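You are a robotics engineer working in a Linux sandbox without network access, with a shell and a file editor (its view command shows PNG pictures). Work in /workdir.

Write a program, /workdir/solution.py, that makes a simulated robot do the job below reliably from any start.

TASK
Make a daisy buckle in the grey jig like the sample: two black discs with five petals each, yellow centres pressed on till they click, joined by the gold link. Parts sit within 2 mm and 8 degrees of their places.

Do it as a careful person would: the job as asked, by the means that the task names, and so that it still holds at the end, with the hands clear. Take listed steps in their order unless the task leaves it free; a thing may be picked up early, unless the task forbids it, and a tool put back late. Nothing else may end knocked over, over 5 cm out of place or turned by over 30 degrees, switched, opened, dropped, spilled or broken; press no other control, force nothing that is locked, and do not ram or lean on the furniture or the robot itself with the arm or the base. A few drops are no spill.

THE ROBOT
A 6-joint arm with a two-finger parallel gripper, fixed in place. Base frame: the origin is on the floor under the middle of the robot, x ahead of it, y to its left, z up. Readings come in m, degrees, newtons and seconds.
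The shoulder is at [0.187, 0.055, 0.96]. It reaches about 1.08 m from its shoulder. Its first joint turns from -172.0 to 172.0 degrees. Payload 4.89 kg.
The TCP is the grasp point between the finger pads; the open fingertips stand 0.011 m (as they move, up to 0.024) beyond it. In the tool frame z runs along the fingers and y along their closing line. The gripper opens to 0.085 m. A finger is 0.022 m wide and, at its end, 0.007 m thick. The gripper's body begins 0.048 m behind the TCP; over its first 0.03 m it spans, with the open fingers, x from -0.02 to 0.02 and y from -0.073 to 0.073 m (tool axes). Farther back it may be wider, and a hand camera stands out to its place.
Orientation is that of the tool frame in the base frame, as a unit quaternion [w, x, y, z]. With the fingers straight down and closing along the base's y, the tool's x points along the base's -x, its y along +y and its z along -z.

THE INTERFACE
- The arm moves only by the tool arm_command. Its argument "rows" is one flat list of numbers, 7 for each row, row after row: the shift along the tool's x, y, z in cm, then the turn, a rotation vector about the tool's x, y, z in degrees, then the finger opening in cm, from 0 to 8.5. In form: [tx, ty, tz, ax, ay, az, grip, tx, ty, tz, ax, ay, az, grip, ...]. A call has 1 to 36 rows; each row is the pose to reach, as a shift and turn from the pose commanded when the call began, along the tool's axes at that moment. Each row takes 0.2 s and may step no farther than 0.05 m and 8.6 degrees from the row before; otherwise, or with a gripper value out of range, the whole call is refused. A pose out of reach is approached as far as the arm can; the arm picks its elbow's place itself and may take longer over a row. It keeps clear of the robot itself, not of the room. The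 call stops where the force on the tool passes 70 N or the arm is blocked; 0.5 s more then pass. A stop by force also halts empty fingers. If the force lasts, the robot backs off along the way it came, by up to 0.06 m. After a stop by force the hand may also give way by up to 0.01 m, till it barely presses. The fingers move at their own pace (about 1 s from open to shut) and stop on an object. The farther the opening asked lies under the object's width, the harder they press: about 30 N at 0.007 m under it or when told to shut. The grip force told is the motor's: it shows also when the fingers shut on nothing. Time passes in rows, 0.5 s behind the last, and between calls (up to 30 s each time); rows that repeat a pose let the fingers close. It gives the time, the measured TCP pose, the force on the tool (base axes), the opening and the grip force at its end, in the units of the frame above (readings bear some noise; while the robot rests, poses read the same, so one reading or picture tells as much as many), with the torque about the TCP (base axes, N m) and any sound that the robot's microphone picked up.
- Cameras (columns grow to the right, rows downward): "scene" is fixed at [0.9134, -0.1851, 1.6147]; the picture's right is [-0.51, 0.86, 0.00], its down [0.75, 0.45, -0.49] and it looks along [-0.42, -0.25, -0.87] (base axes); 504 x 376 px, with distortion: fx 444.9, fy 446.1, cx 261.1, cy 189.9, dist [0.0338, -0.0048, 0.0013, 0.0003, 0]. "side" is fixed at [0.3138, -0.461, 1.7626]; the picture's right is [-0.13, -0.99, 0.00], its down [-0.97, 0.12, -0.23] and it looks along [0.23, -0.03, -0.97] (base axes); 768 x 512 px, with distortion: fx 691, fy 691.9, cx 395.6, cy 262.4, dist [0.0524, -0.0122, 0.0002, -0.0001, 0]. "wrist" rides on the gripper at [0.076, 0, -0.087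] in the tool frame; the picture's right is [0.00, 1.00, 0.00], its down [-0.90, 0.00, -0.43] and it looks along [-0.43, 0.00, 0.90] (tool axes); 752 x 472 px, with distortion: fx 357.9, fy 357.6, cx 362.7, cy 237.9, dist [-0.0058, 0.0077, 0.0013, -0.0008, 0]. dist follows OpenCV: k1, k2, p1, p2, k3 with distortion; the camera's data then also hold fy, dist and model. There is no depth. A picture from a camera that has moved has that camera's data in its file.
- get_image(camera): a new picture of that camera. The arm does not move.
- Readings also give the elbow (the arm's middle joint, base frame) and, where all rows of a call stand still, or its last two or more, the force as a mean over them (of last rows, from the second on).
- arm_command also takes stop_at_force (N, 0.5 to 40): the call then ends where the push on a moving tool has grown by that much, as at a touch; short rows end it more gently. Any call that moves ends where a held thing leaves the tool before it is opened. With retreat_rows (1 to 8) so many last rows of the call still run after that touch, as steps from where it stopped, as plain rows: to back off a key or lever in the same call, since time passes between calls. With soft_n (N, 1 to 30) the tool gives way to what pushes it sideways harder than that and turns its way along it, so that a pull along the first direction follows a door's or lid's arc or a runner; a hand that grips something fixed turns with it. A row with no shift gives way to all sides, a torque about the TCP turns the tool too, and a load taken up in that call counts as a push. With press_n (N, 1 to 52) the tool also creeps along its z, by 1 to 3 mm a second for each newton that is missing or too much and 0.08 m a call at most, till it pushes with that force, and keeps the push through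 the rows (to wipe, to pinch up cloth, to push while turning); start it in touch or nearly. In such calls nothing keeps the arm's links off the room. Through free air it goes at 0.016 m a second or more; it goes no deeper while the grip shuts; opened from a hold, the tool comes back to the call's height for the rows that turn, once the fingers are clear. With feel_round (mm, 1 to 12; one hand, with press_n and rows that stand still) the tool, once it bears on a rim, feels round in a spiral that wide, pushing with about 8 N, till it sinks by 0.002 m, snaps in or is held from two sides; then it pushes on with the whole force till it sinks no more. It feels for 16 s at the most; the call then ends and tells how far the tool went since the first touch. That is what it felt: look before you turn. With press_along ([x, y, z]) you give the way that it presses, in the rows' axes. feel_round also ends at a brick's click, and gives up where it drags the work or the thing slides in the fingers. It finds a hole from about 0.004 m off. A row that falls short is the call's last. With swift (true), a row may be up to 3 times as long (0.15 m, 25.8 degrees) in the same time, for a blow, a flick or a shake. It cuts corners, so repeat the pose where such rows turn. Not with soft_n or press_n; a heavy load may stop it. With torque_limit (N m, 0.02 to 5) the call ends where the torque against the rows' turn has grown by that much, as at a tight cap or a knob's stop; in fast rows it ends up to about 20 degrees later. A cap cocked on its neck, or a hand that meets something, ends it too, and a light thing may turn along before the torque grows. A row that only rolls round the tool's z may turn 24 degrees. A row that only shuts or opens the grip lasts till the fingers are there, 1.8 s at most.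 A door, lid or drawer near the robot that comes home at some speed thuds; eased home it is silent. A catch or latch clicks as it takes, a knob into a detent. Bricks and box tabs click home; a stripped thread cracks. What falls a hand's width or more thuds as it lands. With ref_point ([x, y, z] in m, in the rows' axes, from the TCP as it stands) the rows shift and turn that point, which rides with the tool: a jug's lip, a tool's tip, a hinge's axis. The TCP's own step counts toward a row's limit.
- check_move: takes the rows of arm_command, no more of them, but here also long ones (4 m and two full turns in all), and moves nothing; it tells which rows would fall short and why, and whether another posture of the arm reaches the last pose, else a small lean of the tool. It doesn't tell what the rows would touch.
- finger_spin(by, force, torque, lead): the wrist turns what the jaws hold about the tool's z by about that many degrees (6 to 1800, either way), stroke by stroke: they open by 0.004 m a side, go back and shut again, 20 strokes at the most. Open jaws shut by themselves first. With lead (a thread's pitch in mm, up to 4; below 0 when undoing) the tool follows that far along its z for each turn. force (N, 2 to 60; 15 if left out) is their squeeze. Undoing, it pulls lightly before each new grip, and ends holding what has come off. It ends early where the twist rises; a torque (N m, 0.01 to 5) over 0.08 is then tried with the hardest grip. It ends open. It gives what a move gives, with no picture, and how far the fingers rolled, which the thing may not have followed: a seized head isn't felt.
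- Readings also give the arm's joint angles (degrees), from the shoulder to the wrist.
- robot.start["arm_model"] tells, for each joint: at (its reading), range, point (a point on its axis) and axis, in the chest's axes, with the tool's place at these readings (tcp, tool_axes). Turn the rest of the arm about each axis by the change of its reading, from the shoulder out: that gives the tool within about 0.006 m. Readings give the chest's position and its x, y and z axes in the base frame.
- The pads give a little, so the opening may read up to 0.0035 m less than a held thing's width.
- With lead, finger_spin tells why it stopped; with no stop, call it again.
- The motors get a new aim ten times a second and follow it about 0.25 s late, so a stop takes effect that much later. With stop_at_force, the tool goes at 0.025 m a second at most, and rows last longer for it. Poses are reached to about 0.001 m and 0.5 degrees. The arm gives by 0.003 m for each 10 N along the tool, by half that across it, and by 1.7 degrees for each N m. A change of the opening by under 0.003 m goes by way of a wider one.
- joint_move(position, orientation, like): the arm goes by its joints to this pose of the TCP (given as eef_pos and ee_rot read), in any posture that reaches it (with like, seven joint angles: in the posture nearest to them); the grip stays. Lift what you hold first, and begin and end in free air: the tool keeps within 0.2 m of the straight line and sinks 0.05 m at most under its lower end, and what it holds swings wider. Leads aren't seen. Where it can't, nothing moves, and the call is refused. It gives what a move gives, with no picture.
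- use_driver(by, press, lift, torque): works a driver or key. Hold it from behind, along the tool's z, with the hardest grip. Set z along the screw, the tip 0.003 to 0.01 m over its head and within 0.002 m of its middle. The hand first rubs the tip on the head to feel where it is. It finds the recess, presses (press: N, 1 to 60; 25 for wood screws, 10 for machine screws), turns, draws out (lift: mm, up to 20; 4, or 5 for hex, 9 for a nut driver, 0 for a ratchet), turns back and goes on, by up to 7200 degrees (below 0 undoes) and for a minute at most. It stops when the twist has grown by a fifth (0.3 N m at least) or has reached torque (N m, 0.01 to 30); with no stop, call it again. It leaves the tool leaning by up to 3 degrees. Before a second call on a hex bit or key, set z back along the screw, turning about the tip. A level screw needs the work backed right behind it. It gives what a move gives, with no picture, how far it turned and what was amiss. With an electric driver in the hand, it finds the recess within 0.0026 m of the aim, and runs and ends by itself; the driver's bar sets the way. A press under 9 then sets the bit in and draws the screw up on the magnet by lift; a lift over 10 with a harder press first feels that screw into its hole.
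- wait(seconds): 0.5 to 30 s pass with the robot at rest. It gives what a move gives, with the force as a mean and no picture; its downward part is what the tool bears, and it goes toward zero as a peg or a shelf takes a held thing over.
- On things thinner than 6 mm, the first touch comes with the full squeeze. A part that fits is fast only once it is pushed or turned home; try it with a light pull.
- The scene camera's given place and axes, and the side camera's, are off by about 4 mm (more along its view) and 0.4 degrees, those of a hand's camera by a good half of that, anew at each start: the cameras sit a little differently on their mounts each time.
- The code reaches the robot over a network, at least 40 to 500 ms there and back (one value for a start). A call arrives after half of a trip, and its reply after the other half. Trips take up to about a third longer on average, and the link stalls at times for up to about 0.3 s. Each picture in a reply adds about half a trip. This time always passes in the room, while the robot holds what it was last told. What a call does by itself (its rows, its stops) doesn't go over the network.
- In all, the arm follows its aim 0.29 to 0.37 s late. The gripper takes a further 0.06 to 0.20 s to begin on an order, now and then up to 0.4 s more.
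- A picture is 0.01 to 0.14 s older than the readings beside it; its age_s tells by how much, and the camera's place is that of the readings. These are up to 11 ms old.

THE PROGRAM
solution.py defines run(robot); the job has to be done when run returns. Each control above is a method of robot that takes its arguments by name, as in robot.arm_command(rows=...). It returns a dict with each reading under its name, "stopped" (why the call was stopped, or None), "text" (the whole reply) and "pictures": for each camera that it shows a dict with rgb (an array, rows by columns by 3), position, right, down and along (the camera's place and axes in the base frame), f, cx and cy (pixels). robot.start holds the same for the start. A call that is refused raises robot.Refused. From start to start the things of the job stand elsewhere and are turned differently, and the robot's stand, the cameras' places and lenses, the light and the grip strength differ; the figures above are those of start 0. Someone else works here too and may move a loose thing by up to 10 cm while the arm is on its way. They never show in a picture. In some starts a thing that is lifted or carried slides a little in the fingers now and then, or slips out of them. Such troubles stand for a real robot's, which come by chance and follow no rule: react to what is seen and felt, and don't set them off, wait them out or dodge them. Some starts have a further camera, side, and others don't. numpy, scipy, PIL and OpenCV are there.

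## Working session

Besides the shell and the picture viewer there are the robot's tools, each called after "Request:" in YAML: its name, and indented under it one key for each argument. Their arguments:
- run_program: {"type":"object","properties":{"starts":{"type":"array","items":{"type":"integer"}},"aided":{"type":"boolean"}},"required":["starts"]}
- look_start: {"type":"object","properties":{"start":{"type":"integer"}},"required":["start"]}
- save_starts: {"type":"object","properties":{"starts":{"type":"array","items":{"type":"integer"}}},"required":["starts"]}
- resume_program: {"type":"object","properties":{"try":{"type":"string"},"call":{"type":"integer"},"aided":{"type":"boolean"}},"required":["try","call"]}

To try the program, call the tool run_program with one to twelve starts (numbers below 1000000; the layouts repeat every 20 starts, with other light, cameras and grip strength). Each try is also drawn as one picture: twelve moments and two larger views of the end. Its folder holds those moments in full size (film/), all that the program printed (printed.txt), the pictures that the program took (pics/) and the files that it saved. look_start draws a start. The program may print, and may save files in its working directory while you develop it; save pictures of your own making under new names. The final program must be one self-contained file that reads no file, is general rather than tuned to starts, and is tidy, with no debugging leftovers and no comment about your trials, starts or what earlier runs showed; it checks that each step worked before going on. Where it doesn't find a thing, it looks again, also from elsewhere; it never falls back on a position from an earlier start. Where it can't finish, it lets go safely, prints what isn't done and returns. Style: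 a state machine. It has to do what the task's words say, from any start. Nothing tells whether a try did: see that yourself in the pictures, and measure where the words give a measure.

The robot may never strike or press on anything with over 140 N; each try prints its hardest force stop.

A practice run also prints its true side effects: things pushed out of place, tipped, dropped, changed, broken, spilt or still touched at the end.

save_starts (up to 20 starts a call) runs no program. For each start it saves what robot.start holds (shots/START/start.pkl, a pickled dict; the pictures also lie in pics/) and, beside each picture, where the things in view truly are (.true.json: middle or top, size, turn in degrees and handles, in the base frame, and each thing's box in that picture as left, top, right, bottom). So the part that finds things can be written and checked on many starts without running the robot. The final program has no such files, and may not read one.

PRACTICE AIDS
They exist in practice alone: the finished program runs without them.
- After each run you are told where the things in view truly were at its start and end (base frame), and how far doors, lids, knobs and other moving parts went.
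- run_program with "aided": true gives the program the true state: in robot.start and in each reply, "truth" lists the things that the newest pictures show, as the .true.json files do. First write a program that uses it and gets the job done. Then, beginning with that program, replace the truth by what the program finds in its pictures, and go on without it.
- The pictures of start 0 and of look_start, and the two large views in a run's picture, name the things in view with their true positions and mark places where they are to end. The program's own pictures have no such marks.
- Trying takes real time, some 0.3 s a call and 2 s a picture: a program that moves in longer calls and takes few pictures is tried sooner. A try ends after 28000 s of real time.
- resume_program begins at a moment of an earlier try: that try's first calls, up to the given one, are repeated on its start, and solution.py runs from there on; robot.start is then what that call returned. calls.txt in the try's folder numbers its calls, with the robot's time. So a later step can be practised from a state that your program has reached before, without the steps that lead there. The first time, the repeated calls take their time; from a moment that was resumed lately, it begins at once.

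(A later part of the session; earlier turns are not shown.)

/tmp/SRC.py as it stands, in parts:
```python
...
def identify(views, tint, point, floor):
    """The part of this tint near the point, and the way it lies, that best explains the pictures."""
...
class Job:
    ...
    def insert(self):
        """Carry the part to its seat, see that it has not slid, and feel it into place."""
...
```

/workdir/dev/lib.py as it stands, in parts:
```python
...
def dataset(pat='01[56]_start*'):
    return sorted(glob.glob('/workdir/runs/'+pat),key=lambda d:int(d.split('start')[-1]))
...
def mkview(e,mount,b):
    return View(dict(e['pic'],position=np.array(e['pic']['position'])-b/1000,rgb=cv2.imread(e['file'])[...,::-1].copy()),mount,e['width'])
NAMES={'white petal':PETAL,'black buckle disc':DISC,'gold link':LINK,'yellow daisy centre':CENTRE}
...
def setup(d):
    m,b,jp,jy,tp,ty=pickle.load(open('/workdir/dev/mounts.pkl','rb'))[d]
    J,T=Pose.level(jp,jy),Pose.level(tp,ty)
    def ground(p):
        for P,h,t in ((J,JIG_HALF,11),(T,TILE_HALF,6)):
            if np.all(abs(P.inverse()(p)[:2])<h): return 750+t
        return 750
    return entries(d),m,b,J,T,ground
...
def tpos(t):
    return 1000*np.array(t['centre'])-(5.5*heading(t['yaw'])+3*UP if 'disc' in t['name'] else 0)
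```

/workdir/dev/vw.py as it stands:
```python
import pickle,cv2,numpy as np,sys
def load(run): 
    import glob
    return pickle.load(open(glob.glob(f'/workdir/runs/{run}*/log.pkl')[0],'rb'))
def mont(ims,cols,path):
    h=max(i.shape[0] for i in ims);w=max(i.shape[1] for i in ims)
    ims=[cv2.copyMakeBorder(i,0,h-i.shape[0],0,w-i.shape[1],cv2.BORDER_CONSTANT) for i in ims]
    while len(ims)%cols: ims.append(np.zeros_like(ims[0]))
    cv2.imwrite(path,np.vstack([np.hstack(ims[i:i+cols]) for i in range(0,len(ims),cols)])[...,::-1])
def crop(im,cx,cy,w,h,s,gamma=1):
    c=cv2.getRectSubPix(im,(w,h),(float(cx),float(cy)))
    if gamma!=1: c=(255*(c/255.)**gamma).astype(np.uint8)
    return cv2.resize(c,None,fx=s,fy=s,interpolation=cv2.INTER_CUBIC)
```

```bash
cd /workdir && cut -c1-400 runs/017_start40/printed.txt | grep -n "loose"; head -c 1500 runs/017_start40/calls.txt; ls runs/017_start40/film; python3 - <<'E'
import json
V=json.load(open('/workdir/runs/017_start40/views.json'))
import numpy as np
J=np.array([635.33,-460.04,750])
for i in range(84,130):
    v=V[i]; R=np.array(v['R']); 
    print(i+1,v['state'],np.round(np.array(v['p'])-J),'yaw',round(np.degrees(np.arctan2(-R[1,0],-R[0,0]))),'z',np.round(R[:,2],2), round(v['width']))
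E
```

```text
19:[13] loose [('c', 0.83, 73, 196), ('c', 0.82, -7, 111), ('p', 0.81, -82, 82), ('d', 0.8, -101, -120), ('p', 0.78, 62, 277), ('p', 0.76, -156, 60), ('p', 0.73, -87, 316), ('d', 0.72, 0, -155), ('p', 0.72, 61, 231), ('p', 0.71, -81, 268), ('p', 0.68, -51, 192), ('p', 0.66, -119, 288), ('p', 0.64, -132, 166), ('p', 0.57, -139, 214), ('c', 0.57, -154, -28), ('c', 0.45, 106, 260), ('d', 0.39, 103, 106)
36:[28] loose [('c', 0.83, 73, 196), ('c', 0.82, -7, 111), ('p', 0.8, -82, 83), ('p', 0.79, 61, 278), ('p', 0.77, -157, 61), ('d', 0.76, -82, -198), ('p', 0.75, 60, 230), ('p', 0.73, -50, 193), ('p', 0.68, -81, 268), ('p', 0.65, -87, 317), ('p', 0.62, -119, 288), ('c', 0.62, -154, -27), ('p', 0.59, -132, 166), ('p', 0.54, 103, -193), ('p', 0.5, -139, 213), ('c', 0.37, 105, 258), ('d', 0.36, 97, 115)]
216:[117] loose [('c', 0.65, -154, -28), ('c', 0.39, 104, 261)]
221:[126] loose [('c', 0.58, 106, 259), ('c', 0.55, 136, 209), ('c', 0.54, 151, 282), ('p', 0.45, 145, 144)]
226:[135] loose [('p', 0.68, 161, -213), ('c', 0.64, -154, -27), ('c', 0.56, 146, 192), ('p', 0.52, -37, -42), ('c', 0.47, 107, 261), ('c', 0.45, 145, 285), ('d', 0.44, 135, 156), ('p', 0.41, -6, 2)]
236:[147] loose [('c', 0.57, 142, 190), ('c', 0.55, -153, -28), ('p', 0.49, -36, 34), ('c', 0.49, 145, 284), ('c', 0.44, 106, 259), ('c', 0.43, 123, 227), ('d', 0.41, 133, 151), ('p', 0.35, 181, 169)]
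241:[156] loose [('c', 0.64, -154, -28), ('c', 0.62, 143, 191), ('d', 0.39, 135, 159), ('p', 0.37, 136, 130), ('p', 0.36, 181, 181)]
246:[165] loose [('c', 0.54, 106, 259), ('c', 0.53, 136, 208), ('c', 0.51, 151, 282), ('p', 0.46, 148, 142), ('d', 0.37, 136, 266)]
250:[175] loose [('p', 0.74, 1, -58), ('p', 0.69, 162, -213), ('c', 0.63, -154, -27), ('c', 0.54, 147, 191), ('p', 0.54, -37, -42), ('c', 0.47, 143, 284), ('c', 0.47, 107, 260), ('p', 0.44, 152, 131), ('d', 0.43, 138, 156)]
301:[191] loose [('c', 0.62, -154, -28)]
312:[203] loose [('c', 0.57, 106, 258), ('c', 0.53, 152, 282), ('c', 0.51, 136, 207), ('p', 0.45, 148, 142), ('d', 0.37, -33, -372)]
322:[215] loose [('c', 0.62, -154, -27), ('c', 0.56, 145, 192), ('p', 0.54, -38, -43), ('c', 0.48, 108, 261), ('d', 0.43, 147, 154), ('p', 0.42, -6, 2)]
333:[227] loose [('c', 0.6, -154, -28), ('c', 0.48, 145, 284), ('c', 0.46, 123, 227), ('c', 0.45, 106, 260), ('p', 0.45, -36, 35), ('p', 0.42, -14, 344), ('d', 0.4, 134, 151), ('p', 0.36, 180, 169)]
344:[239] loose [('c', 0.64, -154, -28), ('d', 0.39, 135, 158), ('p', 0.38, 136, 130), ('c', 0.37, 105, 259), ('p', 0.37, 173, 178)]
347:[247] loose [('c', 0.56, 106, 259), ('c', 0.54, 136, 209), ('c', 0.53, 150, 282), ('p', 0.45, 144, 144), ('p', 0.4, 153, 210), ('d', 0.36, 133, 266)]
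352:[256] loose [('c', 0.62, -163, -16), ('p', 0.53, -38, -40), ('c', 0.52, 145, 192), ('c', 0.49, 143, 284), ('d', 0.45, 135, 156), ('p', 0.45, 152, 132), ('p', 0.44, -14, 77), ('c', 0.44, 107, 259), ('p', 0.42, -5, 1)]
362:[268] loose [('c', 0.6, 143, 190), ('c', 0.57, -154, -27), ('c', 0.48, 147, 285), ('p', 0.46, -36, 34), ('c', 0.45, 122, 228), ('c', 0.44, 106, 258), ('d', 0.41, 133, 151), ('p', 0.35, 182, 170)]
1 0.1 s get_image
2 2.8 s arm_command
3 6.0 s joint_move
4 6.0 s get_image
5 7.4 s joint_move
6 7.5 s get_image
7 8.9 s joint_move
8 9.0 s get_image
9 10.5 s joint_move
10 10.6 s get_image
11 11.9 s joint_move
12 12.1 s get_image
13 14.2 s joint_move
14 14.3 s get_image
15 15.7 s joint_move
16 15.8 s get_image
17 19.7 s arm_command
18 22.7 s joint_move
19 24.5 s joint_move
20 24.6 s get_image
21 25.7 s joint_move
22 28.3 s joint_move
23 29.3 s joint_move
24 29.4 s get_image
25 30.6 s joint_move
26 32.2 s joint_move
27 33.3 s joint_move
28 33.4 s get_image
29 34.5 s joint_move
30 36.5 s joint_move
31 37.6 s joint_move
32 37.7 s get_image
33 38.9 s joint_move
34 40.7 s joint_move
35 41.7 s joint_move
36 41.8 s get_image
37 43.0 s joint_move
38 45.2 s joint_move
39 46.2 s joint_move
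40 46.4 s get_image
41 57.8 s arm_command
42 60.9 s joint_move
43 61.0 s get_image
44 63.3 s joint_move
45 66.2 s joint_move
46 67.2 s joint_move
47 67.3 s get_image
48 68.5 s joint_move
49 70.4 s arm_command
50 71.4 s joint_move
51 72.5 s joint_move
52 75.3 s joint_move
53 76.2 s joint_move
54 76.3 s get_image
55 77.5 s joint_move
56 78.4 s joint_move
57 79.3 s joint_move
58 80.2 s joint_move
59 81.9 s arm_command
60 82.8 s joint_move
61 85.0 s arm_command
62 86.7 s arm_command
63 87.7 s joint_move
64 88.7 s joint_move
65 90.4 s joint_move
66 90.5 s get_image
67 92.9 s arm_command
68 95.2 s joint_move
69 95.3 s get_image
70 98.3 s joint_move
71 98.4 s get_image
72 101.5 s arm_command
73 103.8 s join00_0s.png
01_43s.png
02_88s.png
03_148s.png
04_240s.png
05_369s.png
06_510s.png
07_701s.png
08_868s.png
09_1073s.png
10_1254s.png
11_1519s.png
85 inspect [ 40. -81.  75.] yaw -84 z [-0.04  0.42 -0.91] 23
86 inspect [ 30. -40.  74.] yaw -180 z [-0.2  -0.   -0.98] 23
87 inspect [ 44. -40.  74.] yaw 0 z [ 0.21  0.   -0.98] 23
88 inspect [ 101. -192.   70.] yaw -44 z [ 0.18 -0.18 -0.97] 23
89 inspect [-102.  192.   70.] yaw -30 z [-0.37  0.21 -0.91] 23
90 pick [-142.  220.   58.] yaw -51 z [-0. -0. -1.] 23
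91 insert [-15. -22.  56.] yaw -55 z [-0.  0. -1.] 12
92 check_jig [42.  0. 76.] yaw 0 z [-0.42 -0.   -0.91] 15
93 inspect [ 89. 156.  70.] yaw -67 z [-0.15  0.39 -0.91] 22
94 pick [ 72. 196.  55.] yaw 33 z [-0.  0. -1.] 23
95 insert [-1. 43. 62.] yaw 30 z [-0.    0.01 -1.  ] 12
96 check_jig [42.  0. 76.] yaw 0 z [-0.42  0.   -0.91] 17
97 check_jig [42.  0. 76.] yaw 0 z [-0.42  0.   -0.91] 0
98 inspect [71. 13. 75.] yaw -35 z [-0.35  0.24 -0.91] 22
99 inspect [30. 45. 74.] yaw 180 z [-0.21 -0.   -0.98] 22
100 inspect [43. 45. 74.] yaw 0 z [ 0.21 -0.   -0.98] 22
101 inspect [ 46. -21.  75.] yaw -38 z [-0.34  0.26 -0.91] 22
102 inspect [29. 89. 65.] yaw -31 z [-0.36  0.22 -0.91] 22
103 pick [ -7. 111.  55.] yaw -14 z [ 0.  0. -1.] 22
104 insert [ -1. -43.  62.] yaw 0 z [ 0.  0. -1.] 12
105 check_jig [43.  0. 75.] yaw 0 z [-0.42  0.   -0.91] 16
106 check_jig [43.  0. 75.] yaw 0 z [-0.42 -0.   -0.91] 0
107 inspect [71. 11. 75.] yaw -35 z [-0.35  0.24 -0.91] 22
108 inspect [30. 44. 74.] yaw -180 z [-0.21 -0.   -0.98] 22
109 inspect [44. 44. 74.] yaw 0 z [ 0.2   0.   -0.98] 22
110 inspect [ 46. -21.  75.] yaw -38 z [-0.33  0.26 -0.91] 22
111 survey [ -10. -135.  191.] yaw 90 z [ 0.   -0.35 -0.94] 0
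112 survey [-10. -25. 191.] yaw 90 z [ 0.   -0.35 -0.94] 0
113 survey [-10.  85. 191.] yaw 90 z [ 0.   -0.35 -0.94] 0
114 survey [-10. 195. 191.] yaw 90 z [ 0.   -0.35 -0.94] 0
115 survey [-10. 305. 190.] yaw 90 z [ 0.   -0.35 -0.94] 0
116 survey [-11. 415. 191.] yaw 90 z [ 0.   -0.34 -0.94] 0
117 survey [-10. 524. 190.] yaw 90 z [ 0.   -0.35 -0.94] 0
118 check_jig [43.  0. 75.] yaw 0 z [-0.42  0.   -0.91] 0
119 inspect [ 45. -32.  75.] yaw -39 z [-0.33  0.26 -0.91] 22
120 survey [ -52. -250.  172.] yaw 0 z [ 0.18  0.   -0.98] 0
121 survey [  12. -129.  190.] yaw 0 z [-0.17 -0.   -0.99] 0
122 survey [ 44. -10. 191.] yaw 0 z [-0.34  0.   -0.94] 0
123 survey [ 44. 110. 191.] yaw 0 z [-0.34  0.   -0.94] 0
124 survey [ 45. 230. 191.] yaw 0 z [-0.34  0.   -0.94] 0
125 survey [ 44. 349. 191.] yaw 0 z [-0.34  0.   -0.94] 0
126 survey [ 45. 470. 192.] yaw 0 z [-0.34  0.   -0.94] 0
127 check_jig [41. -3. 75.] yaw 0 z [-0.42  0.   -0.91] 0
128 inspect [ 46. -34.  75.] yaw -39 z [-0.33  0.26 -0.91] 22
129 survey [-111. -214.  184.] yaw -60 z [ 0. -0. -1.] 0
130 survey [ -77. -152.  190.] yaw -60 z [-0.17  0.3  -0.94] 0
```

```bash
cd /workdir && python3 - <<'E'
import cv2,numpy as np,glob
fs=sorted(glob.glob('runs/017_start40/film/*.png'))
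a=[cv2.imread(f) for f in (fs[0],fs[5],fs[6],fs[7])]
print(a[0].shape)
cv2.imwrite('v/a.png',np.vstack([np.hstack(a[:2]),np.hstack(a[2:])]))
E
grep -n get_image runs/017_start40/calls.txt | awk 'NR>=84 && NR<=132 {printf "%d:%s ", NR-1, $2}'; ls runs/017_start40/pics | head -5
```

```text
(400, 640, 3)
83:554.8 84:572.7 85:577.6 86:581.3 87:586.1 88:589.6 89:594.6 90:600.1 91:611.2 92:622.2 93:627.8 94:634.8 95:646.4 96:656.1 97:667.9 98:672.1 99:676.5 100:681.3 101:687.2 102:692.2 103:698.5 104:708.2 105:715.7 106:727.3 107:732.3 108:737.2 109:742.0 110:747.7 111:753.6 112:755.9 113:757.3 114:758.6 115:760.0 116:761.6 117:763.1 118:773.6 119:778.4 120:782.7 121:784.3 122:786.6 123:788.1 124:790.4 125:792.7 126:794.2 127:805.6 128:811.3 129:815.3 130:817.3 131:819.2 000_scene.json
000_scene.png
000_side.json
000_side.png
000_wrist.json
```

View /workdir/v/a.png

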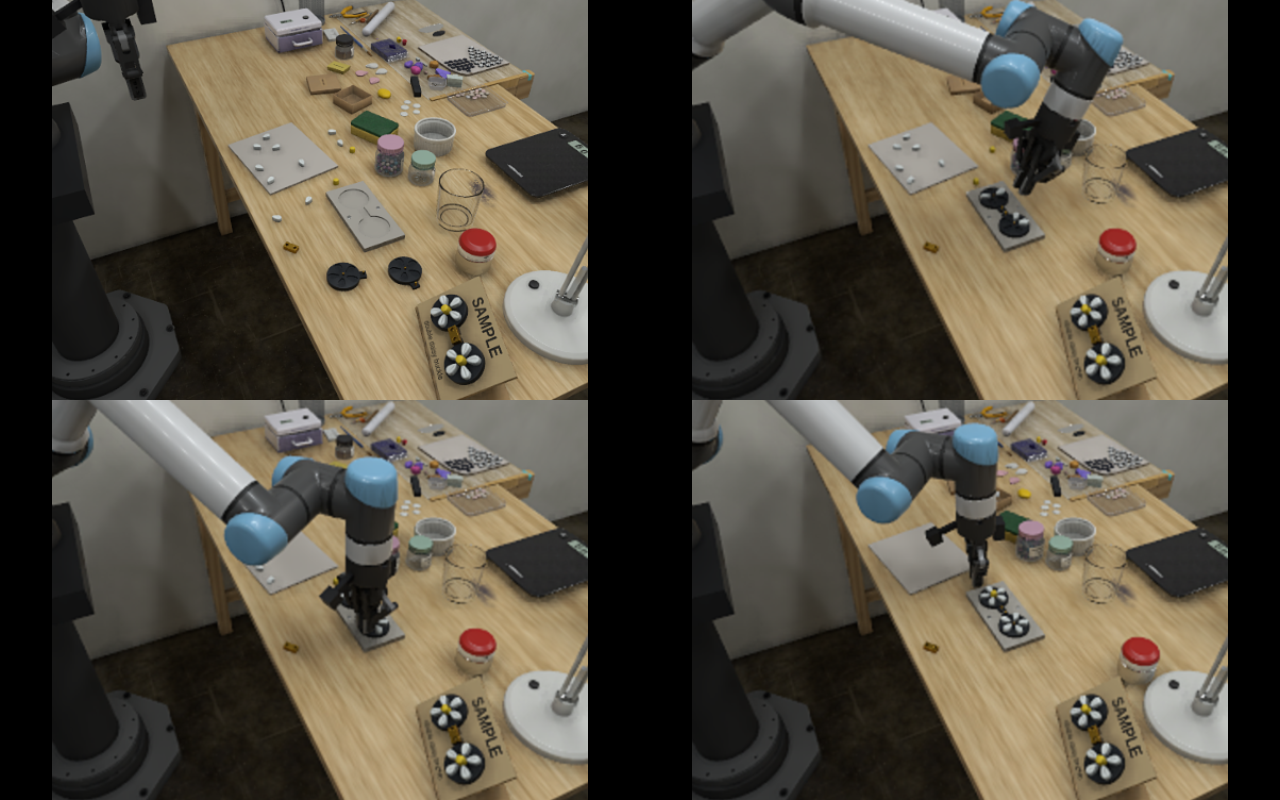

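```bash
cd /workdir && python3 - <<'E'
import cv2,numpy as np,glob,json
fs=sorted(glob.glob('runs/017_start40/film/*.png'))
a=[cv2.imread(f)[:, 200:] for f in (fs[1],fs[2],fs[3],fs[4])]
cv2.imwrite('v/a.png',np.vstack([np.hstack(a[:2]),np.hstack(a[2:])]))
V=json.load(open('/workdir/runs/017_start40/views.json'))
T=[l.split()[1] for l in open('runs/017_start40/calls.txt') if 'get_image' in l][1:]
J=np.array([635.33,-460.04,750])
for i in range(0,46):
    v=V[i]; R=np.array(v['R']); 
    print(i+1,T[i],v['state'],np.round(np.array(v['p'])-J),'yaw',round(np.degrees(np.arctan2(-R[1,0],-R[0,0]))),'z',np.round(R[:,2],2), round(v['width']))
E
```

```text
1 6.0 measure_jig [ -26. -227.  184.] yaw -90 z [ 0.  0. -1.] 0
2 7.5 measure_jig [ -26. -149.  191.] yaw -90 z [ 0.    0.17 -0.99] 0
3 9.0 measure_jig [-26. -72. 191.] yaw -90 z [-0.    0.34 -0.94] 0
4 10.6 measure_jig [-27.  37. 191.] yaw -90 z [-0.    0.34 -0.94] 0
5 12.1 measure_jig [-26. 147. 192.] yaw -90 z [-0.    0.34 -0.94] 0
6 14.3 measure_jig [-27. 257. 190.] yaw -90 z [-0.    0.34 -0.94] 0
7 15.8 measure_jig [-27. 366. 191.] yaw -90 z [-0.    0.34 -0.94] 0
8 24.6 measure_jig [-11.  -0. 134.] yaw -168 z [ 0.17  0.03 -0.98] 85
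9 29.4 measure_jig [ -1. -40. 100.] yaw -90 z [-0.    0.42 -0.91] 85
10 33.4 measure_jig [-1. -5. 96.] yaw -90 z [ 0.  0. -1.] 85
11 37.7 measure_jig [-24.  20.  85.] yaw -39 z [ 0.33 -0.26 -0.91] 85
12 41.8 measure_jig [ 5.  2. 96.] yaw 0 z [-0. -0. -1.] 85
13 46.4 measure_jig [ 6. 21. 95.] yaw 70 z [-0.06 -0.16 -0.99] 85
14 61.0 inspect [ -74. -153.   64.] yaw -51 z [-0.26  0.33 -0.91] 68
15 67.3 pick [-102. -123.   49.] yaw -152 z [-0.  0. -1.] 68
16 76.3 insert [ -0. -43.  47.] yaw -46 z [ 0. -0. -1.] 57
17 90.5 check_jig [42. -0. 76.] yaw 0 z [-0.42  0.   -0.91] 66
18 95.3 inspect [ 40. -78.  75.] yaw -84 z [-0.04  0.42 -0.91] 21
19 98.4 inspect [70. 10. 75.] yaw -35 z [-0.34  0.24 -0.91] 21
20 104.0 inspect [ -25. -188.   64.] yaw -127 z [ 0.25  0.34 -0.9 ] 68
21 106.0 inspect [117.  67.  63.] yaw -72 z [-0.13  0.4  -0.91] 68
22 113.7 survey [ -10. -135.  191.] yaw 90 z [ 0.   -0.34 -0.94] 0
23 115.2 survey [-10. -25. 191.] yaw 90 z [ 0.   -0.35 -0.94] 0
24 117.4 survey [-10.  84. 191.] yaw 90 z [ 0.   -0.34 -0.94] 0
25 118.7 survey [-10. 195. 191.] yaw 90 z [ 0.   -0.35 -0.94] 0
26 120.1 survey [-10. 305. 191.] yaw 90 z [ 0.   -0.35 -0.94] 0
27 121.5 survey [-10. 414. 191.] yaw 90 z [ 0.   -0.35 -0.94] 0
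28 122.9 survey [-10. 524. 191.] yaw 90 z [ 0.   -0.35 -0.94] 0
29 132.8 check_jig [41. -2. 75.] yaw 0 z [-0.42  0.   -0.91] 0
30 141.3 inspect [-111. -229.   63.] yaw -133 z [ 0.29  0.31 -0.91] 68
31 149.1 pick [ -81. -198.   49.] yaw 51 z [-0.  0. -1.] 68
32 157.8 insert [ 0. 43. 46.] yaw 46 z [-0.  0. -1.] 57
33 166.3 check_jig [43. -0. 75.] yaw 0 z [-0.42 -0.   -0.91] 66
34 170.4 inspect [71. 10. 75.] yaw -35 z [-0.34  0.24 -0.91] 22
35 174.8 inspect [30. 41. 74.] yaw 179 z [-0.21 -0.   -0.98] 22
36 179.6 inspect [44. 41. 73.] yaw 0 z [ 0.21  0.   -0.98] 22
37 182.9 inspect [ 40. -77.  75.] yaw -84 z [-0.04  0.42 -0.91] 22
38 186.1 inspect [67. 52. 74.] yaw -32 z [-0.35  0.23 -0.91] 22
39 191.5 inspect [30. 75. 74.] yaw -180 z [-0.21 -0.   -0.98] 22
40 196.2 inspect [44. 75. 73.] yaw 0 z [ 0.21 -0.   -0.98] 22
41 201.1 inspect [-48.  56.  64.] yaw -38 z [-0.34  0.26 -0.9 ] 22
42 207.6 pick [-75.  86.  52.] yaw 39 z [ 0. -0. -1.] 22
43 216.2 insert [24. 51. 55.] yaw 18 z [-0. -0. -1.] 12
44 230.1 check_jig [42. -0. 76.] yaw 0 z [-0.42 -0.   -0.91] 15
45 234.3 inspect [ 39. -78.  75.] yaw -84 z [-0.05  0.42 -0.91] 22
46 240.5 inspect [ 80. 317.  64.] yaw 64 z [-0.19 -0.38 -0.9 ] 22
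```

View /workdir/v/a.png

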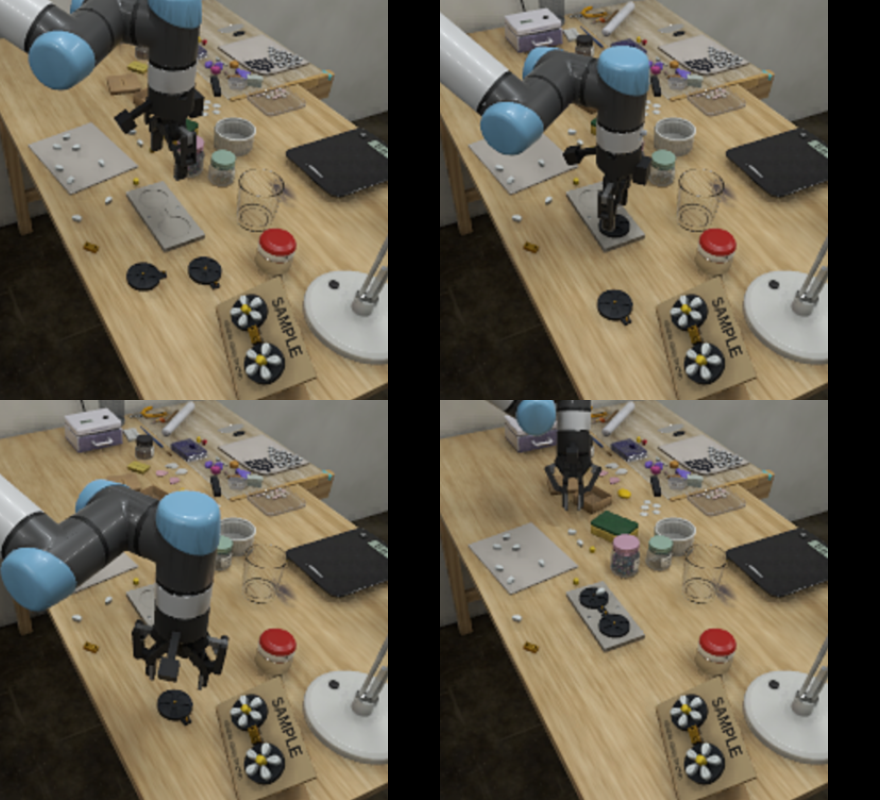

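```bash
cd /workdir && grep -v "travel at\|stray\|again\|inspect petal side" runs/017_start21/printed.txt | cut -c1-200 | sed -n '60,135p'
```

```text
[46] STATE recover
[46] STATE survey
[53] loose [('c', 0.81, 67, 203), ('c', 0.8, 73, -11), ('p', 0.74, -158, 23), ('p', 0.71, -164, 190), ('p', 0.71, -31, 186), ('p', 0.7, 31, 284), ('p', 0.69, -27, 137), ('p', 0.68, -36, 233), ('p', 0.
  seats d:0.73/1.1/0 d:0.83/0.6/0 p:0.78/0.7/1 p:0.89/0.4/2 p:0.63/0.2/2
[55] inspect petal upright 0.49 [ 2.86  1.99 16.  ] yaw 24 mark 1.0
[56] inspect petal upright 0.93 [-156.52   23.81    5.  ] yaw 16 mark 1.0
[56] plan seat lean 7 cost 0.88 w 11.68 21.68 yaw 15.77 to [ 651.65 -479.73  792.86] 54.21
[57] pre seen 1.00 d 0.65 shows True petal upright 0.66 [-156.72   24.43    5.  ] yaw 11 mark 1.0
[57] grip 11.70 want 11.68 err [ 0.29 -0.12 -0.06] [-0.3  0.   0.3]
[58] hand seen 0.60 d [0.86 0.47 0.11] yaw 0.7 w 11.7 petal upright 0.67 [  9.19 -29.02  33.1 ] yaw 55 mark 1.0
[58] feel petal [0 0] from [0.89 0.61 4.7 ] to [0.4  0.23 2.41] True []
[58] feel petal [0.8 0. ] from [ 0.22 -0.    4.4 ] to [0.46 0.15 2.11] True []
[58] feel petal [-0.8  0. ] from [-1.08 -0.08  4.1 ] to [-0.72 -0.06  1.8 ] True []
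[58] feel petal [0.  0.8] from [-0.11  0.63  4.  ] to [-0.17  0.71  0.3 ] True []
  seats d:0.72/1.1/0 d:0.74/0.8/0 p:0.79/0.6/2 p:0.89/0.4/2 p:0.61/0.2/3 p:0.88/0.4/3
[60] inspect petal upright 0.94 [-162.27  189.65    5.  ] yaw 83 mark 1.0
[60] plan seat lean 0 cost 0.00 w 11.68 21.68 yaw 83.36 to [ 636.61 -391.45  791.7 ] 89.94
[61] pre seen 1.00 d 0.56 shows True petal upright 0.62 [-162.45  190.18    5.  ] yaw 85 mark 1.0
[61] grip 12.00 want 11.68 err [0.1  0.12 0.1 ] [ 0.  -0.5 -0.2]
[62] hand seen 0.54 d [-0.74 -0.14 -0.  ] yaw 1.5 w 12.0 petal upright 0.81 [ 1.33 61.23 33.2 ] yaw 91 mark 1.0
[62] feel petal [0 0] from [-0.18 -0.09  5.  ] to [ 0.82 -0.18  2.5 ] True []
[62] feel petal [0.8 0. ] from [ 0.72 -0.08  4.8 ] to [ 0.82 -0.08  2.8 ] True []
[62] feel petal [-0.8  0. ] from [-0.28 -0.49  4.6 ] to [-0.68 -0.39  2.3 ] True []
[62] feel petal [0.  0.8] from [0.12 1.02 4.6 ] to [-0.28  0.91  1.8 ] True []
[62] feel petal [-0.  -0.8] from [ 0.32 -1.18  4.  ] to [ 0.02 -0.28  2.8 ] True []
[62] feel petal [0.9 0.9] from [0.62 0.72 4.2 ] to [0.72 0.92 2.1 ] True []
[62] feel petal [-0.9 -0.9] from [-1.08 -0.79  4.4 ] to [-0.98 -1.09  2.6 ] True []
[62] feel petal [-0.9  0.9] from [-0.75  0.98  4.69] to [-0.48  1.41 -0.1 ] True []
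  seats d:0.65/1.0/1 d:0.75/0.9/0 p:0.64/0.9/5 p:0.74/0.8/1 p:0.92/0.5/2 p:0.60/0.1/3 p:0.87/0.4/3
[67] inspect petal upright 0.95 [-31.64 185.5   11.  ] yaw 18 mark 1.0
[67] plan seat lean 0 cost 0.00 w 11.68 21.68 yaw 18.23 to [ 635.15 -526.61  791.7 ] -89.87
[68] pre seen 1.00 d 0.20 shows True petal upright 0.49 [-31.59 185.69  11.  ] yaw 19 mark 1.0
[68] grip 11.90 want 11.68 err [ 0.02 -0.02  0.  ] [-0.5  0.3  0.3]
[69] hand seen 0.54 d [0.41 0.62 0.  ] yaw 0.9 w 11.9 petal upright 0.89 [  0.47 -59.24  33.3 ] yaw -89 mark -1.0
[69] feel petal [0 0] from [-0.63  0.12  4.2 ] to [-0.63  0.12  2.1 ] True []
[69] feel petal [0.8 0. ] from [ 1.47 -0.38  4.4 ] to [ 1.07 -0.48  2.2 ] True []
[69] feel petal [-0.8  0. ] from [-0.83  0.12  4.1 ] to [-0.63 -0.08  2.2 ] True []
[69] feel petal [0.  0.8] from [0.37 0.42 4.  ] to [ 0.07  0.32 -0.4 ] False []
  seats d:0.64/1.2/1 d:0.69/0.8/0 p:0.68/1.0/4 p:0.79/0.7/2 p:0.86/0.5/3 p!!:0.68/0.3/7 p:0.64/0.1/1 p:0.85/0.5/3 p:0.84/0.2/2
[72] inspect petal upright 0.93 [ 30.36 283.59  11.  ] yaw -150 mark 1.0
[72] plan seat lean 0 cost 0.00 w 11.68 21.68 yaw -149.92 to [ 621.72 -435.36  791.7 ] -126.65
[73] pre seen 1.00 d 0.54 shows True petal upright 0.58 [ 30.03 283.16  11.  ] yaw -148 mark 1.0
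[73] grip 11.80 want 11.68 err [-0.07  0.19  0.  ] [-0.1 -0.4  0.1]
[74] hand seen 0.52 d [-0.55  0.3  -0.  ] yaw -1.7 w 11.8 petal upright 0.93 [-9.59 29.28 33.  ] yaw -129 mark 0.4
[74] feel petal [0 0] from [0.22 0.16 3.8 ] to [ 0.22  0.16 -0.3 ] True []
  seats d:0.69/1.0/0 d:0.72/0.6/0 p:0.66/0.9/4 p:0.68/0.8/2 p:0.90/0.5/2 p:0.76/0.2/1 p!!:0.69/0.3/8 p:0.62/0.1/2 p:0.86/0.5/4 p:0.86/0.4/2
[77] inspect petal upright 0.93 [-27.04 137.89  11.  ] yaw 16 mark 1.0
[77] plan seat lean 0 cost 0.00 w 11.68 21.68 yaw 16.01 to [ 613.23 -408.4   791.7 ] 161.60
[78] pre seen 1.00 d 1.01 shows True petal upright 0.53 [-26.79 136.91  11.  ] yaw 30 mark 1.0
[78] grip 12.20 want 11.68 err [ 0.23 -0.03  0.5 ] [ 0.1  0.9 -0.2]
[79] hand seen 0.58 d [ 0.71  0.19 -0.  ] yaw 0.7 w 12.2 petal upright 0.90 [-14.96  49.03  33.3 ] yaw 162 mark 0.4
[79] feel petal [0 0] from [ 0.39 -0.45  4.4 ] to [ 0.42 -0.26  2.1 ] True []
[79] feel petal [0.8 0. ] from [1.34 0.45 4.2 ] to [ 1.31  0.56 -0.4 ] True []
  seats d:0.65/1.1/0 d:0.70/0.8/0 p:0.67/0.9/5 p:0.75/0.7/1 p:0.65/0.4/2 p:0.88/0.4/2 p:0.75/0.4/1 p!!:0.68/0.3/8 p:0.62/0.1/2 p:0.85/0.4/4 p:0.81/0.1/2
[82] inspect petal upright 0.94 [-36.2  233.28  11.  ] yaw 7 mark 1.0
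[82] plan seat lean 0 cost 0.00 w 11.68 21.68 yaw 7.24 to [ 611.63 -509.66  791.7 ] -162.22
[83] pre seen 1.00 d 0.28 shows True petal upright 0.51 [-36.05 233.52  11.  ] yaw 8 mark 1.0
[83] grip 12.00 want 11.68 err [-0.44 -0.3   0.  ] [ 0.9  0.1 -0.5]
[84] hand seen 0.52 d [0.49 0.08 0.  ] yaw -1.6 w 12.0 petal upright 0.88 [-16.37 -47.83  33.31] yaw -164 mark 0.8
[84] feel petal [0 0] from [-0.14  0.07  4.12] to [0.05 0.32 0.72] True []
  seats d:0.64/0.9/0 d:0.80/0.8/0 p:0.71/0.8/4 p:0.83/0.5/1 p:0.69/0.2/2 p:0.88/0.3/1 p:0.78/0.4/2 p!!:0.68/0.5/7 p:0.67/0.5/0 p:0.64/0.4/2 p:0.83/0.7/4 p:0.95/0.3/1
[87] inspect petal upright 0.96 [ 15.7  238.37  11.  ] yaw 9 mark 1.0
[87] plan seat lean 0 cost 0.83 w 11.68 21.68 yaw -170.82 to [ 620.9  -482.06  791.7 ] -53.82
[88] pre seen 1.00 d 0.76 shows True petal upright 0.61 [ 15.14 237.86  11.  ] yaw 8 mark 1.0
[88] grip 12.00 want 11.68 err [-0.1  -0.04  0.  ] [0.7 0.  0.5]
[89] hand seen 0.54 d [-1.67  0.44  0.  ] yaw 0.4 w 12.0 petal upright 0.87 [ -9.   -29.74  33.4 ] yaw 126 mark 1.0
[89] feel petal [0 0] from [0.07 0.03 3.8 ] to [-0.09  0.14 -0.5 ] True []
  seats d:0.65/1.2/0 d:0.79/0.5/0 p:0.70/1.0/5 p:0.76/0.7/2 p:0.69/0.4/2 p:0.88/0.4/2 p:0.76/0.4/1 p!!:0.68/0.6/7 p:0.73/0.3/0 p:0.63/0.5/1 p:0.78/0.7/1 p:0.86/0.7/4 p:0.82/0.2/2
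[92] inspect centre upright 0.95 [ 66.05 202.69   6.  ] yaw -2 mark 0.0
[92] plan seat lean 0 cost 0.84 w 12.75 22.75 yaw -1.95 to [ 636.71 -416.04  797.89] -0.32
[93] pre seen 1.00 d 0.39 shows True centre upright 0.92 [ 66.18 203.06   6.  ] yaw 2 mark 0.0
[93] grip 12.40 want 12.75 err [ 0.05 -0.17  0.31] [-0.4  0.   0. ]
[94] hand seen 0.50 d [-0.33  0.36  0.  ] yaw -4.0 w 12.4 centre upright 0.86 [ 1.48 43.63 37.2 ] yaw -4 mark 0.0
[94] feel centre [0 0] from [-0.76 -0.51  7.1 ] to [-0.46 -0.61  1.9 ] False []
  seats d:0.63/1.1/0 d:0.77/0.9/1 p:0.68/0.8/2 p:0.78/0.6/2 p:0.68/0.1/2 p:0.92/0.4/2 p:0.76/0.3/1 p!!:0.66/0.4/9 p:0.68/0.9/0 p:0.63/0.4/3 p:0.76/1.2/3 p:0.83/0.8/4 c:0.81/0.4/0 p:0.91/0.6/0
[96] STATE press
```

```bash
cd /workdir && ls shots | tr '\n' ' '; python3 - <<'E'
import json,glob,numpy as np,collections
R=collections.defaultdict(list)
for s in range(20):
    T={}
    for f in glob.glob(f'shots/{s}/pics/*.true.json'):
        d=json.load(open(f)); d=d if isinstance(d,list) else d.get('things',d)
        for t in d: T[t['name'],tuple(t.get('centre',t.get('top')))]=t
    J=[t for t in T.values() if 'jig' in t['name']][0]; j=np.array(J['centre'])
    for t in T.values(): R[t['name']].append((*(1000*(np.array(t.get('centre',t.get('top')))-j))[:2],*1000*np.array(t['size']),1000*t.get('centre',t.get('top'))[2]-750))
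for n,v in R.items():
    v=np.array(v); print(f'{n:28s} n{len(v):3d} x {v[:,0].min():5.0f} {v[:,0].max():5.0f} y {v[:,1].min():5.0f} {v[:,1].max():5.0f} size',np.round(np.median(v[:,2:5],0)),np.round(v[:,2:5].max(0)),'z',round(np.median(v[:,5])))
print(t)
E
```

```text
0 1 10 11 12 13 14 15 16 17 18 19 2 3 4 5 6 7 8 9 Traceback (most recent call last):
  File "<stdin>", line 8, in <module>
IndexError: list index out of range
```

```bash
cd /workdir && python3 - <<'E'
import json,glob,numpy as np,collections
f=sorted(glob.glob('shots/0/**/*.true.json',recursive=True)); print(f)
d=json.load(open(f[0])); print(type(d), str(d)[:900])
E
grep -v "travel at\|stray\|again\|inspect petal side" runs/017_start21/printed.txt | cut -c1-200 | sed -n '135,160p'; ls runs/017_start21/pics | tail -3
```

```text
['shots/0/pics/000_scene.true.json', 'shots/0/pics/000_side.true.json', 'shots/0/pics/000_wrist.true.json']
<class 'dict'> {'time_s': 0.0, 'things': [{'name': 'black buckle disc', 'centre': [0.539, -0.584, 0.757], 'size': [0.069, 0.058, 0.014], 'yaw': -16.0, 'tilt': 0, 'foot_top_z': [0.75, 0.764], 'box': [186, 162, 215, 187]}, {'name': 'white petal', 'centre': [0.517, -0.172, 0.761], 'size': [0.018, 0.012, 0.01], 'yaw': 140.0, 'tilt': 0, 'foot_top_z': [0.756, 0.766], 'box': [368, 251, 377, 258]}, {'name': 'white petal', 'centre': [0.498, -0.246, 0.761], 'size': [0.018, 0.012, 0.01], 'yaw': 128.0, 'tilt': 0, 'foot_top_z': [0.756, 0.766], 'box': [339, 226, 349, 233]}, {'name': 'white petal', 'centre': [0.505, -0.294, 0.761], 'size': [0.018, 0.012, 0.01], 'yaw': 32.0, 'tilt': 0, 'foot_top_z': [0.756, 0.766], 'box': [318, 217, 325, 226]}, {'name': 'white petal', 'centre': [0.48, -0.4, 0.755], 'size': [0.018, 0.012, 0.01], 'yaw': -38.0, 'tilt': 0, 'foot_top_z': [0.75, 0.76], 'box':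 [279, 189, 287, 196]}, {'name':
[96] STATE press
[96] press -0.30 [-1.7  1.8 12.8] None ['snap']
  seats d:0.66/1.0/1 d:0.74/0.7/0 p:0.71/0.9/3 p:0.70/0.6/5 p:0.65/0.2/2 p:0.94/0.4/2 p:0.75/0.3/1 p!!:0.69/0.5/9 p:0.69/0.8/1 p:0.63/0.5/2 p:0.77/1.2/3 p:0.84/0.9/4 c:0.77/0.2/0 p!!:0.00/0.0/0
[99] inspect petal upright 0.51 [ 113.28 -192.4     5.  ] yaw 76 mark 1.0
[100] STATE survey
Setback: a move was the held thing left the tool; the commanded pose is now the measured one
[100] STATE recover
Setback: a pose is out of reach
[100] STATE recover
Setback: a pose is out of reach
[100] STATE recover
Setback: a pose is out of reach
[100] STATE recover
Setback: a pose is out of reach
[100] STATE recover
Setback: a pose is out of reach
[100] STATE recover
Setback: a pose is out of reach
[100] STATE recover
Setback: a pose is out of reach
[100] STATE recover
Setback: a pose is out of reach
[100] STATE recover
Setback: a pose is out of reach
[100] STATE recover
Setback: a pose is out of reach
630_wrist.png
633_wrist.json
633_wrist.png
```

```bash
cd /workdir && python3 - <<'E'
import json,glob,numpy as np,collections
R=collections.defaultdict(list)
for s in range(20):
    T={}
    for f in glob.glob(f'shots/{s}/pics/*.true.json'):
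        for t in json.load(open(f))['things']: T[t['name'],tuple(t.get('centre',t.get('top')))]=t
    J=[t for t in T.values() if 'jig' in t['name']]
    if not J: print(s,'no jig',{t['name'] for t in T.values()}); continue
    J=J[0]; j=np.array(J['centre'])
    for t in T.values(): R[t['name']].append((*(1000*(np.array(t.get('centre',t.get('top')))-j))[:2],*1000*np.array(t['size']),1000*t['foot_top_z'][1]-750))
for n,v in R.items():
    v=np.array(v); print(f'{n:28s} n{len(v):3d} x {v[:,0].min():5.0f} {v[:,0].max():5.0f} y {v[:,1].min():5.0f} {v[:,1].max():5.0f} size',np.round(np.median(v[:,2:5],0)),np.round(v[:,2:5].max(0)),'top',round(np.max(v[:,5])))
E
```

```text
0 no jig {'petal tile', 'gold link', 'yellow daisy centre', 'white petal', 'black buckle disc'}
1 no jig {'petal tile', 'gold link', 'yellow daisy centre', 'white petal', 'black buckle disc'}
2 no jig {'petal tile', 'gold link', 'yellow daisy centre', 'white petal', 'black buckle disc'}
3 no jig {'petal tile', 'gold link', 'yellow daisy centre', 'white petal', 'black buckle disc'}
4 no jig {'gold link', 'yellow daisy centre', 'gift box lid', 'white petal', 'black buckle disc'}
5 no jig {'gold link', 'yellow daisy centre', 'gift box lid', 'white petal', 'black buckle disc'}
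6 no jig {'gold link', 'yellow daisy centre', 'gift box lid', 'white petal', 'black buckle disc'}
7 no jig {'petal tile', 'gold link', 'yellow daisy centre', 'white petal', 'black buckle disc'}
8 no jig {'gold link', 'white petal', 'yellow daisy centre', 'black buckle disc'}
9 no jig {'gold link', 'white petal', 'yellow daisy centre', 'black buckle disc'}
10 no jig {'gold link', 'white petal', 'yellow daisy centre', 'black buckle disc'}
11 no jig {'petal tile', 'gold link', 'yellow daisy centre', 'white petal', 'black buckle disc'}
12 no jig {'gold link', 'white petal', 'yellow daisy centre', 'black buckle disc'}
13 no jig {'petal tile', 'gold link', 'yellow daisy centre', 'white petal', 'black buckle disc'}
14 no jig {'gold link', 'white petal', 'yellow daisy centre', 'black buckle disc'}
15 no jig {'gold link', 'yellow daisy centre', 'gift box lid', 'white petal', 'black buckle disc'}
16 no jig {'petal tile', 'gold link', 'yellow daisy centre', 'white petal', 'black buckle disc'}
17 no jig {'sample easel', 'gold link', 'yellow daisy centre', 'white petal', 'black buckle disc'}
18 no jig {'petal tile', 'gold link', 'yellow daisy centre', 'white petal', 'black buckle disc'}
19 no jig {'gold link', 'white petal', 'yellow daisy centre', 'black buckle disc'}
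```

```bash
cd /workdir && cat /tmp/b.py; echo ------; cat /tmp/f.py; echo -----; cat /tmp/g.py; cp /tmp/b.py dev/t_identify.py; cp /tmp/f.py dev/t_survey.py; cp /tmp/g.py dev/t_plan.py; ls runs
```

```text
import sys; sys.path.insert(0,'/workdir/dev')
from lib import *
rng=np.random.default_rng(0)
OUT=[]
for d in dataset():
    L,m,b,J,T,ground=setup(d)
    for e in L:
        if e['name']!='inspect': continue
        t=e['t']; k=NAMES[t['name']]
        if not any(u['name']==t['name'] and np.linalg.norm(np.subtract(u['centre'],t['centre']))<0.002 for u in e['truth']): continue
        v=mkview(e,m,b); p=tpos(t); t0=time.time()
        q=identify([v],k.tint,p+np.r_[rng.uniform(-6,6,2),0],ground)
        OUT.append((k.name,q.score,*(q.pose.p-p)[:2],wrap(q.pose.yaw-t['yaw']),time.time()-t0,t['tilt']))
        if t['tilt'] or q.lie!='upright' or q.kind is not k: print(d[-7:],e['n'],k.name,t['tilt'],q.kind.name,q.lie,round(q.score,2),mark_evidence(v,q))
for k in KINDS:
    A=np.array([o[1:6] for o in OUT if o[0]==k.name and not o[6]]); print(k.name,len(A),np.percentile(abs(A),[0,5,50,95,100],axis=0).T)
------
import sys; sys.path.insert(0,'/workdir/dev')
from lib import *
for d in dataset():
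    L,m,b,J,T,ground=setup(d); V=[mkview(e,m,b) for e in L if e['name'] in('survey','jig')]; t0=time.time()
    W=Workplace(J,T); P=Plan(J.p+[-25,70,0],(200,470),1.5); TR=truths(L)
    W.loose=W.search(V[:3],P,8); t1=time.time()
    for v in V: W.carve(v)
    W.map_clutter()
    miss=[(t['name'][-6:],(tpos(t)-J.p)[:2].round().tolist(),t['tilt']) for t in TR if not any(p.kind.tint==NAMES[t['name']].tint and spacing(p.pose.p,tpos(t))<9 for p in W.loose)]
    tm=lambda p:[t for t in TR if p.kind.tint==NAMES[t['name']].tint and spacing(p.pose.p,tpos(t))<9]
    ph=[(p.kind.name,round(p.score,2),(p.pose.p-J.p)[:2].round().tolist()) for p in W.loose if not tm(p)]
    wrong=[p.kind.name for p in W.loose if tm(p) and NAMES[tm(p)[0]['name']] is not p.kind]
    print(d[-7:],round(t1-t0,1),round(time.time()-t1,1),'min',round(min(p.score for p in W.loose if tm(p)),2),'miss',miss,'phantom',ph,wrong)
-----
import sys; sys.path.insert(0,'/workdir/dev')
from lib import *
class Rb: pass
for d in dataset():
    L,m,b,J,T,ground=setup(d); V=[mkview(e,m,b) for e in L if e['name'] in('survey','jig')]
    r=Rb(); r.start=pickle.load(open(f"/workdir/shots/{d.split('start')[-1]}/start.pkl",'rb')); r.start.setdefault('stopped',None); A=Arm(r)
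    W=Workplace(J,T); P=Plan(J.p+[-25,70,0],(200,470),1.5)
    parts=[]
    for e in L:
        if e['name']!='inspect': continue
        q=identify([mkview(e,m,b)],NAMES[e['t']['name']].tint,tpos(e['t']),W.floor)
        if q.score<0.5 or any(same_thing(q,o) for o in parts): continue
        if q.lie=='upright' and q.score<q.kind.plain-0.08: q.lie='leaning'
        parts.append(q)
    W.loose=list(parts)
    for v in V: W.carve(v)
    W.map_clutter(); PL=Planner(A,W); out=[]; t0=time.time()
    for k in KINDS:
        for q in [q for q in parts if q.kind is k]:
            W.loose.remove(q)
            for it in range(5):
                seats=[s for s in W.seats if s.kind is k and not s.filled]
                if not seats: break
                try: tr=PL.plan(q,seats)
                except Setback as e: out.append(f'FAIL {k.name} {q.lie}'); break
                g=tr.grasp
                if tr.seat:
                    tr.seat.filled=True; tr.seat.found=tr.target
                    if g.cost>2.5 or g.lean: out.append(f'{k.name[0]} c{g.cost:.1f} l{g.lean}')
                    break
                lean=round(tr.release.tilt-180)
                out.append(f'[{k.name[0]} {q.lie} c{g.cost:.1f} l{g.lean} w{g.width:.0f} ->{(tr.target.p-J.p)[:2].round()} y{bearing(-tr.release.R[:,0]):.0f} t{180-tr.release.tilt:.0f}]')
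                if q.lie=='flipped' and abs(lean)>60:
                    top=tr.target.R[:,2]; R=rot('z',bearing(top)+(90 if k is PETAL else 0))@k.rests['side'][0]
                    q=Part(k,k.shape.resting(tr.target.p,R,750),'side')
                elif q.lie in('side','flipped') and abs(lean)<60: q=Part(k,tr.target,q.lie)
                else: q=Part(k,k.shape.resting(tr.target.p,rot('z',tr.target.yaw),750))
        if k is DISC:
            for s in W.discs:
                if not s.filled: s.filled=True; s.found=W.seat_pose(s)
            W.map_clutter()
    print(d[-7:],len(parts),f'r{spacing(J.p,(60,0)):.0f} {time.time()-t0:.0f}s',*out)
002_start8
003_start0
004_start0
005_start13
006_start0
007_start0
008_start0
009_start0
009_start4
009_start6
010_start0
010_start4
011_start0
011_start20
012_start0
012_start20
013_start20
014_start20
015_start2
015_start9
016_start11
016_start13
016_start14
016_start15
016_start16
016_start18
016_start19
016_start3
016_start5
016_start6
016_start7
016_start8
017_start21
017_start40
```

```bash
cd /workdir && cat > /tmp/h.py <<'E'
import sys; sys.path.insert(0,'/workdir/dev')
from lib import *
import collections
for d in dataset():
    L,m,b,J,T,ground=setup(d)
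    if d.endswith('13'): print(collections.Counter(e['name'] for e in L))
    for i,e in enumerate(L):
        if e['name']!='inspect' or not e['t']['tilt']: continue
        t=e['t']; k=NAMES[t['name']]
        if not any(u['name']==t['name'] and np.linalg.norm(np.subtract(u['centre'],t['centre']))<0.002 for u in e['truth']): continue
        oth=[]
        for f in L[i+1:]:
            if f['name'] in('inspect',) or f.get('t')!=t: break
            oth.append(f)
        v=mkview(e,m,b); p=tpos(t)
        q=identify([v],k.tint,p,ground); vs=[v]+[mkview(f,m,b) for f in oth]
        q2=identify(vs,k.tint,p,ground)
        print(d[-7:],k.name,'tilt',t['tilt'],(p-J.p).round(),'|',q.lie,round(q.score,2),'|',len(vs),q2.lie,round(q2.score,2))
E
python3 /tmp/h.py
```

```text
_start2 petal tilt 39 [-121.  114.    9.] | upright 0.76 | 3 side 0.46
_start2 petal tilt 33 [-127.  323.    8.] | upright 0.63 | 3 upright 0.41
_start3 petal tilt 180 [-70.  99.   5.] | flipped 0.96 | 3 flipped 0.69
_start5 petal tilt 90 [-68. 118.   5.] | side 0.86 | 3 side 0.68
_start6 petal tilt 32 [ 10. 337.   9.] | upright 0.67 | 3 upright 0.45
_start8 centre tilt 180 [-1. 99.  6.] | flipped 0.86 | 3 flipped 0.66
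_start9 petal tilt 44 [-63. 325.   9.] | upright 0.55 | 3 side 0.35
start11 centre tilt 90 [ 49. 108.   6.] | side 0.83 | 3 side 0.71
start11 petal tilt 34 [-121.  140.    9.] | upright 0.73 | 3 upright 0.46
Counter({'pre': 18, 'inspect': 15, 'jig': 6, 'survey': 3, 'high': 1})
start13 centre tilt 90 [-27. 110.   6.] | side 0.79 | 3 side 0.6
start13 petal tilt 180 [-150.  304.    5.] | flipped 0.95 | 3 flipped 0.72
start13 petal tilt 90 [ 17. 334.   5.] | side 0.88 | 3 side 0.73
start14 petal tilt 34 [-24. 114.   8.] | upright 0.7 | 3 upright 0.46
start14 petal tilt 90 [-138.  131.    5.] | side 0.88 | 3 flipped 0.36
start15 petal tilt 90 [-35. 112.   5.] | side 0.87 | 3 side 0.6
start16 centre tilt 90 [ 48. 159.   6.] | side 0.68 | 3 upright 0.51
start18 petal tilt 90 [ 36. 254.   5.] | side 0.88 | 3 side 0.56
start18 petal tilt 90 [-154.  290.    5.] | side 0.84 | 3 side 0.6
```

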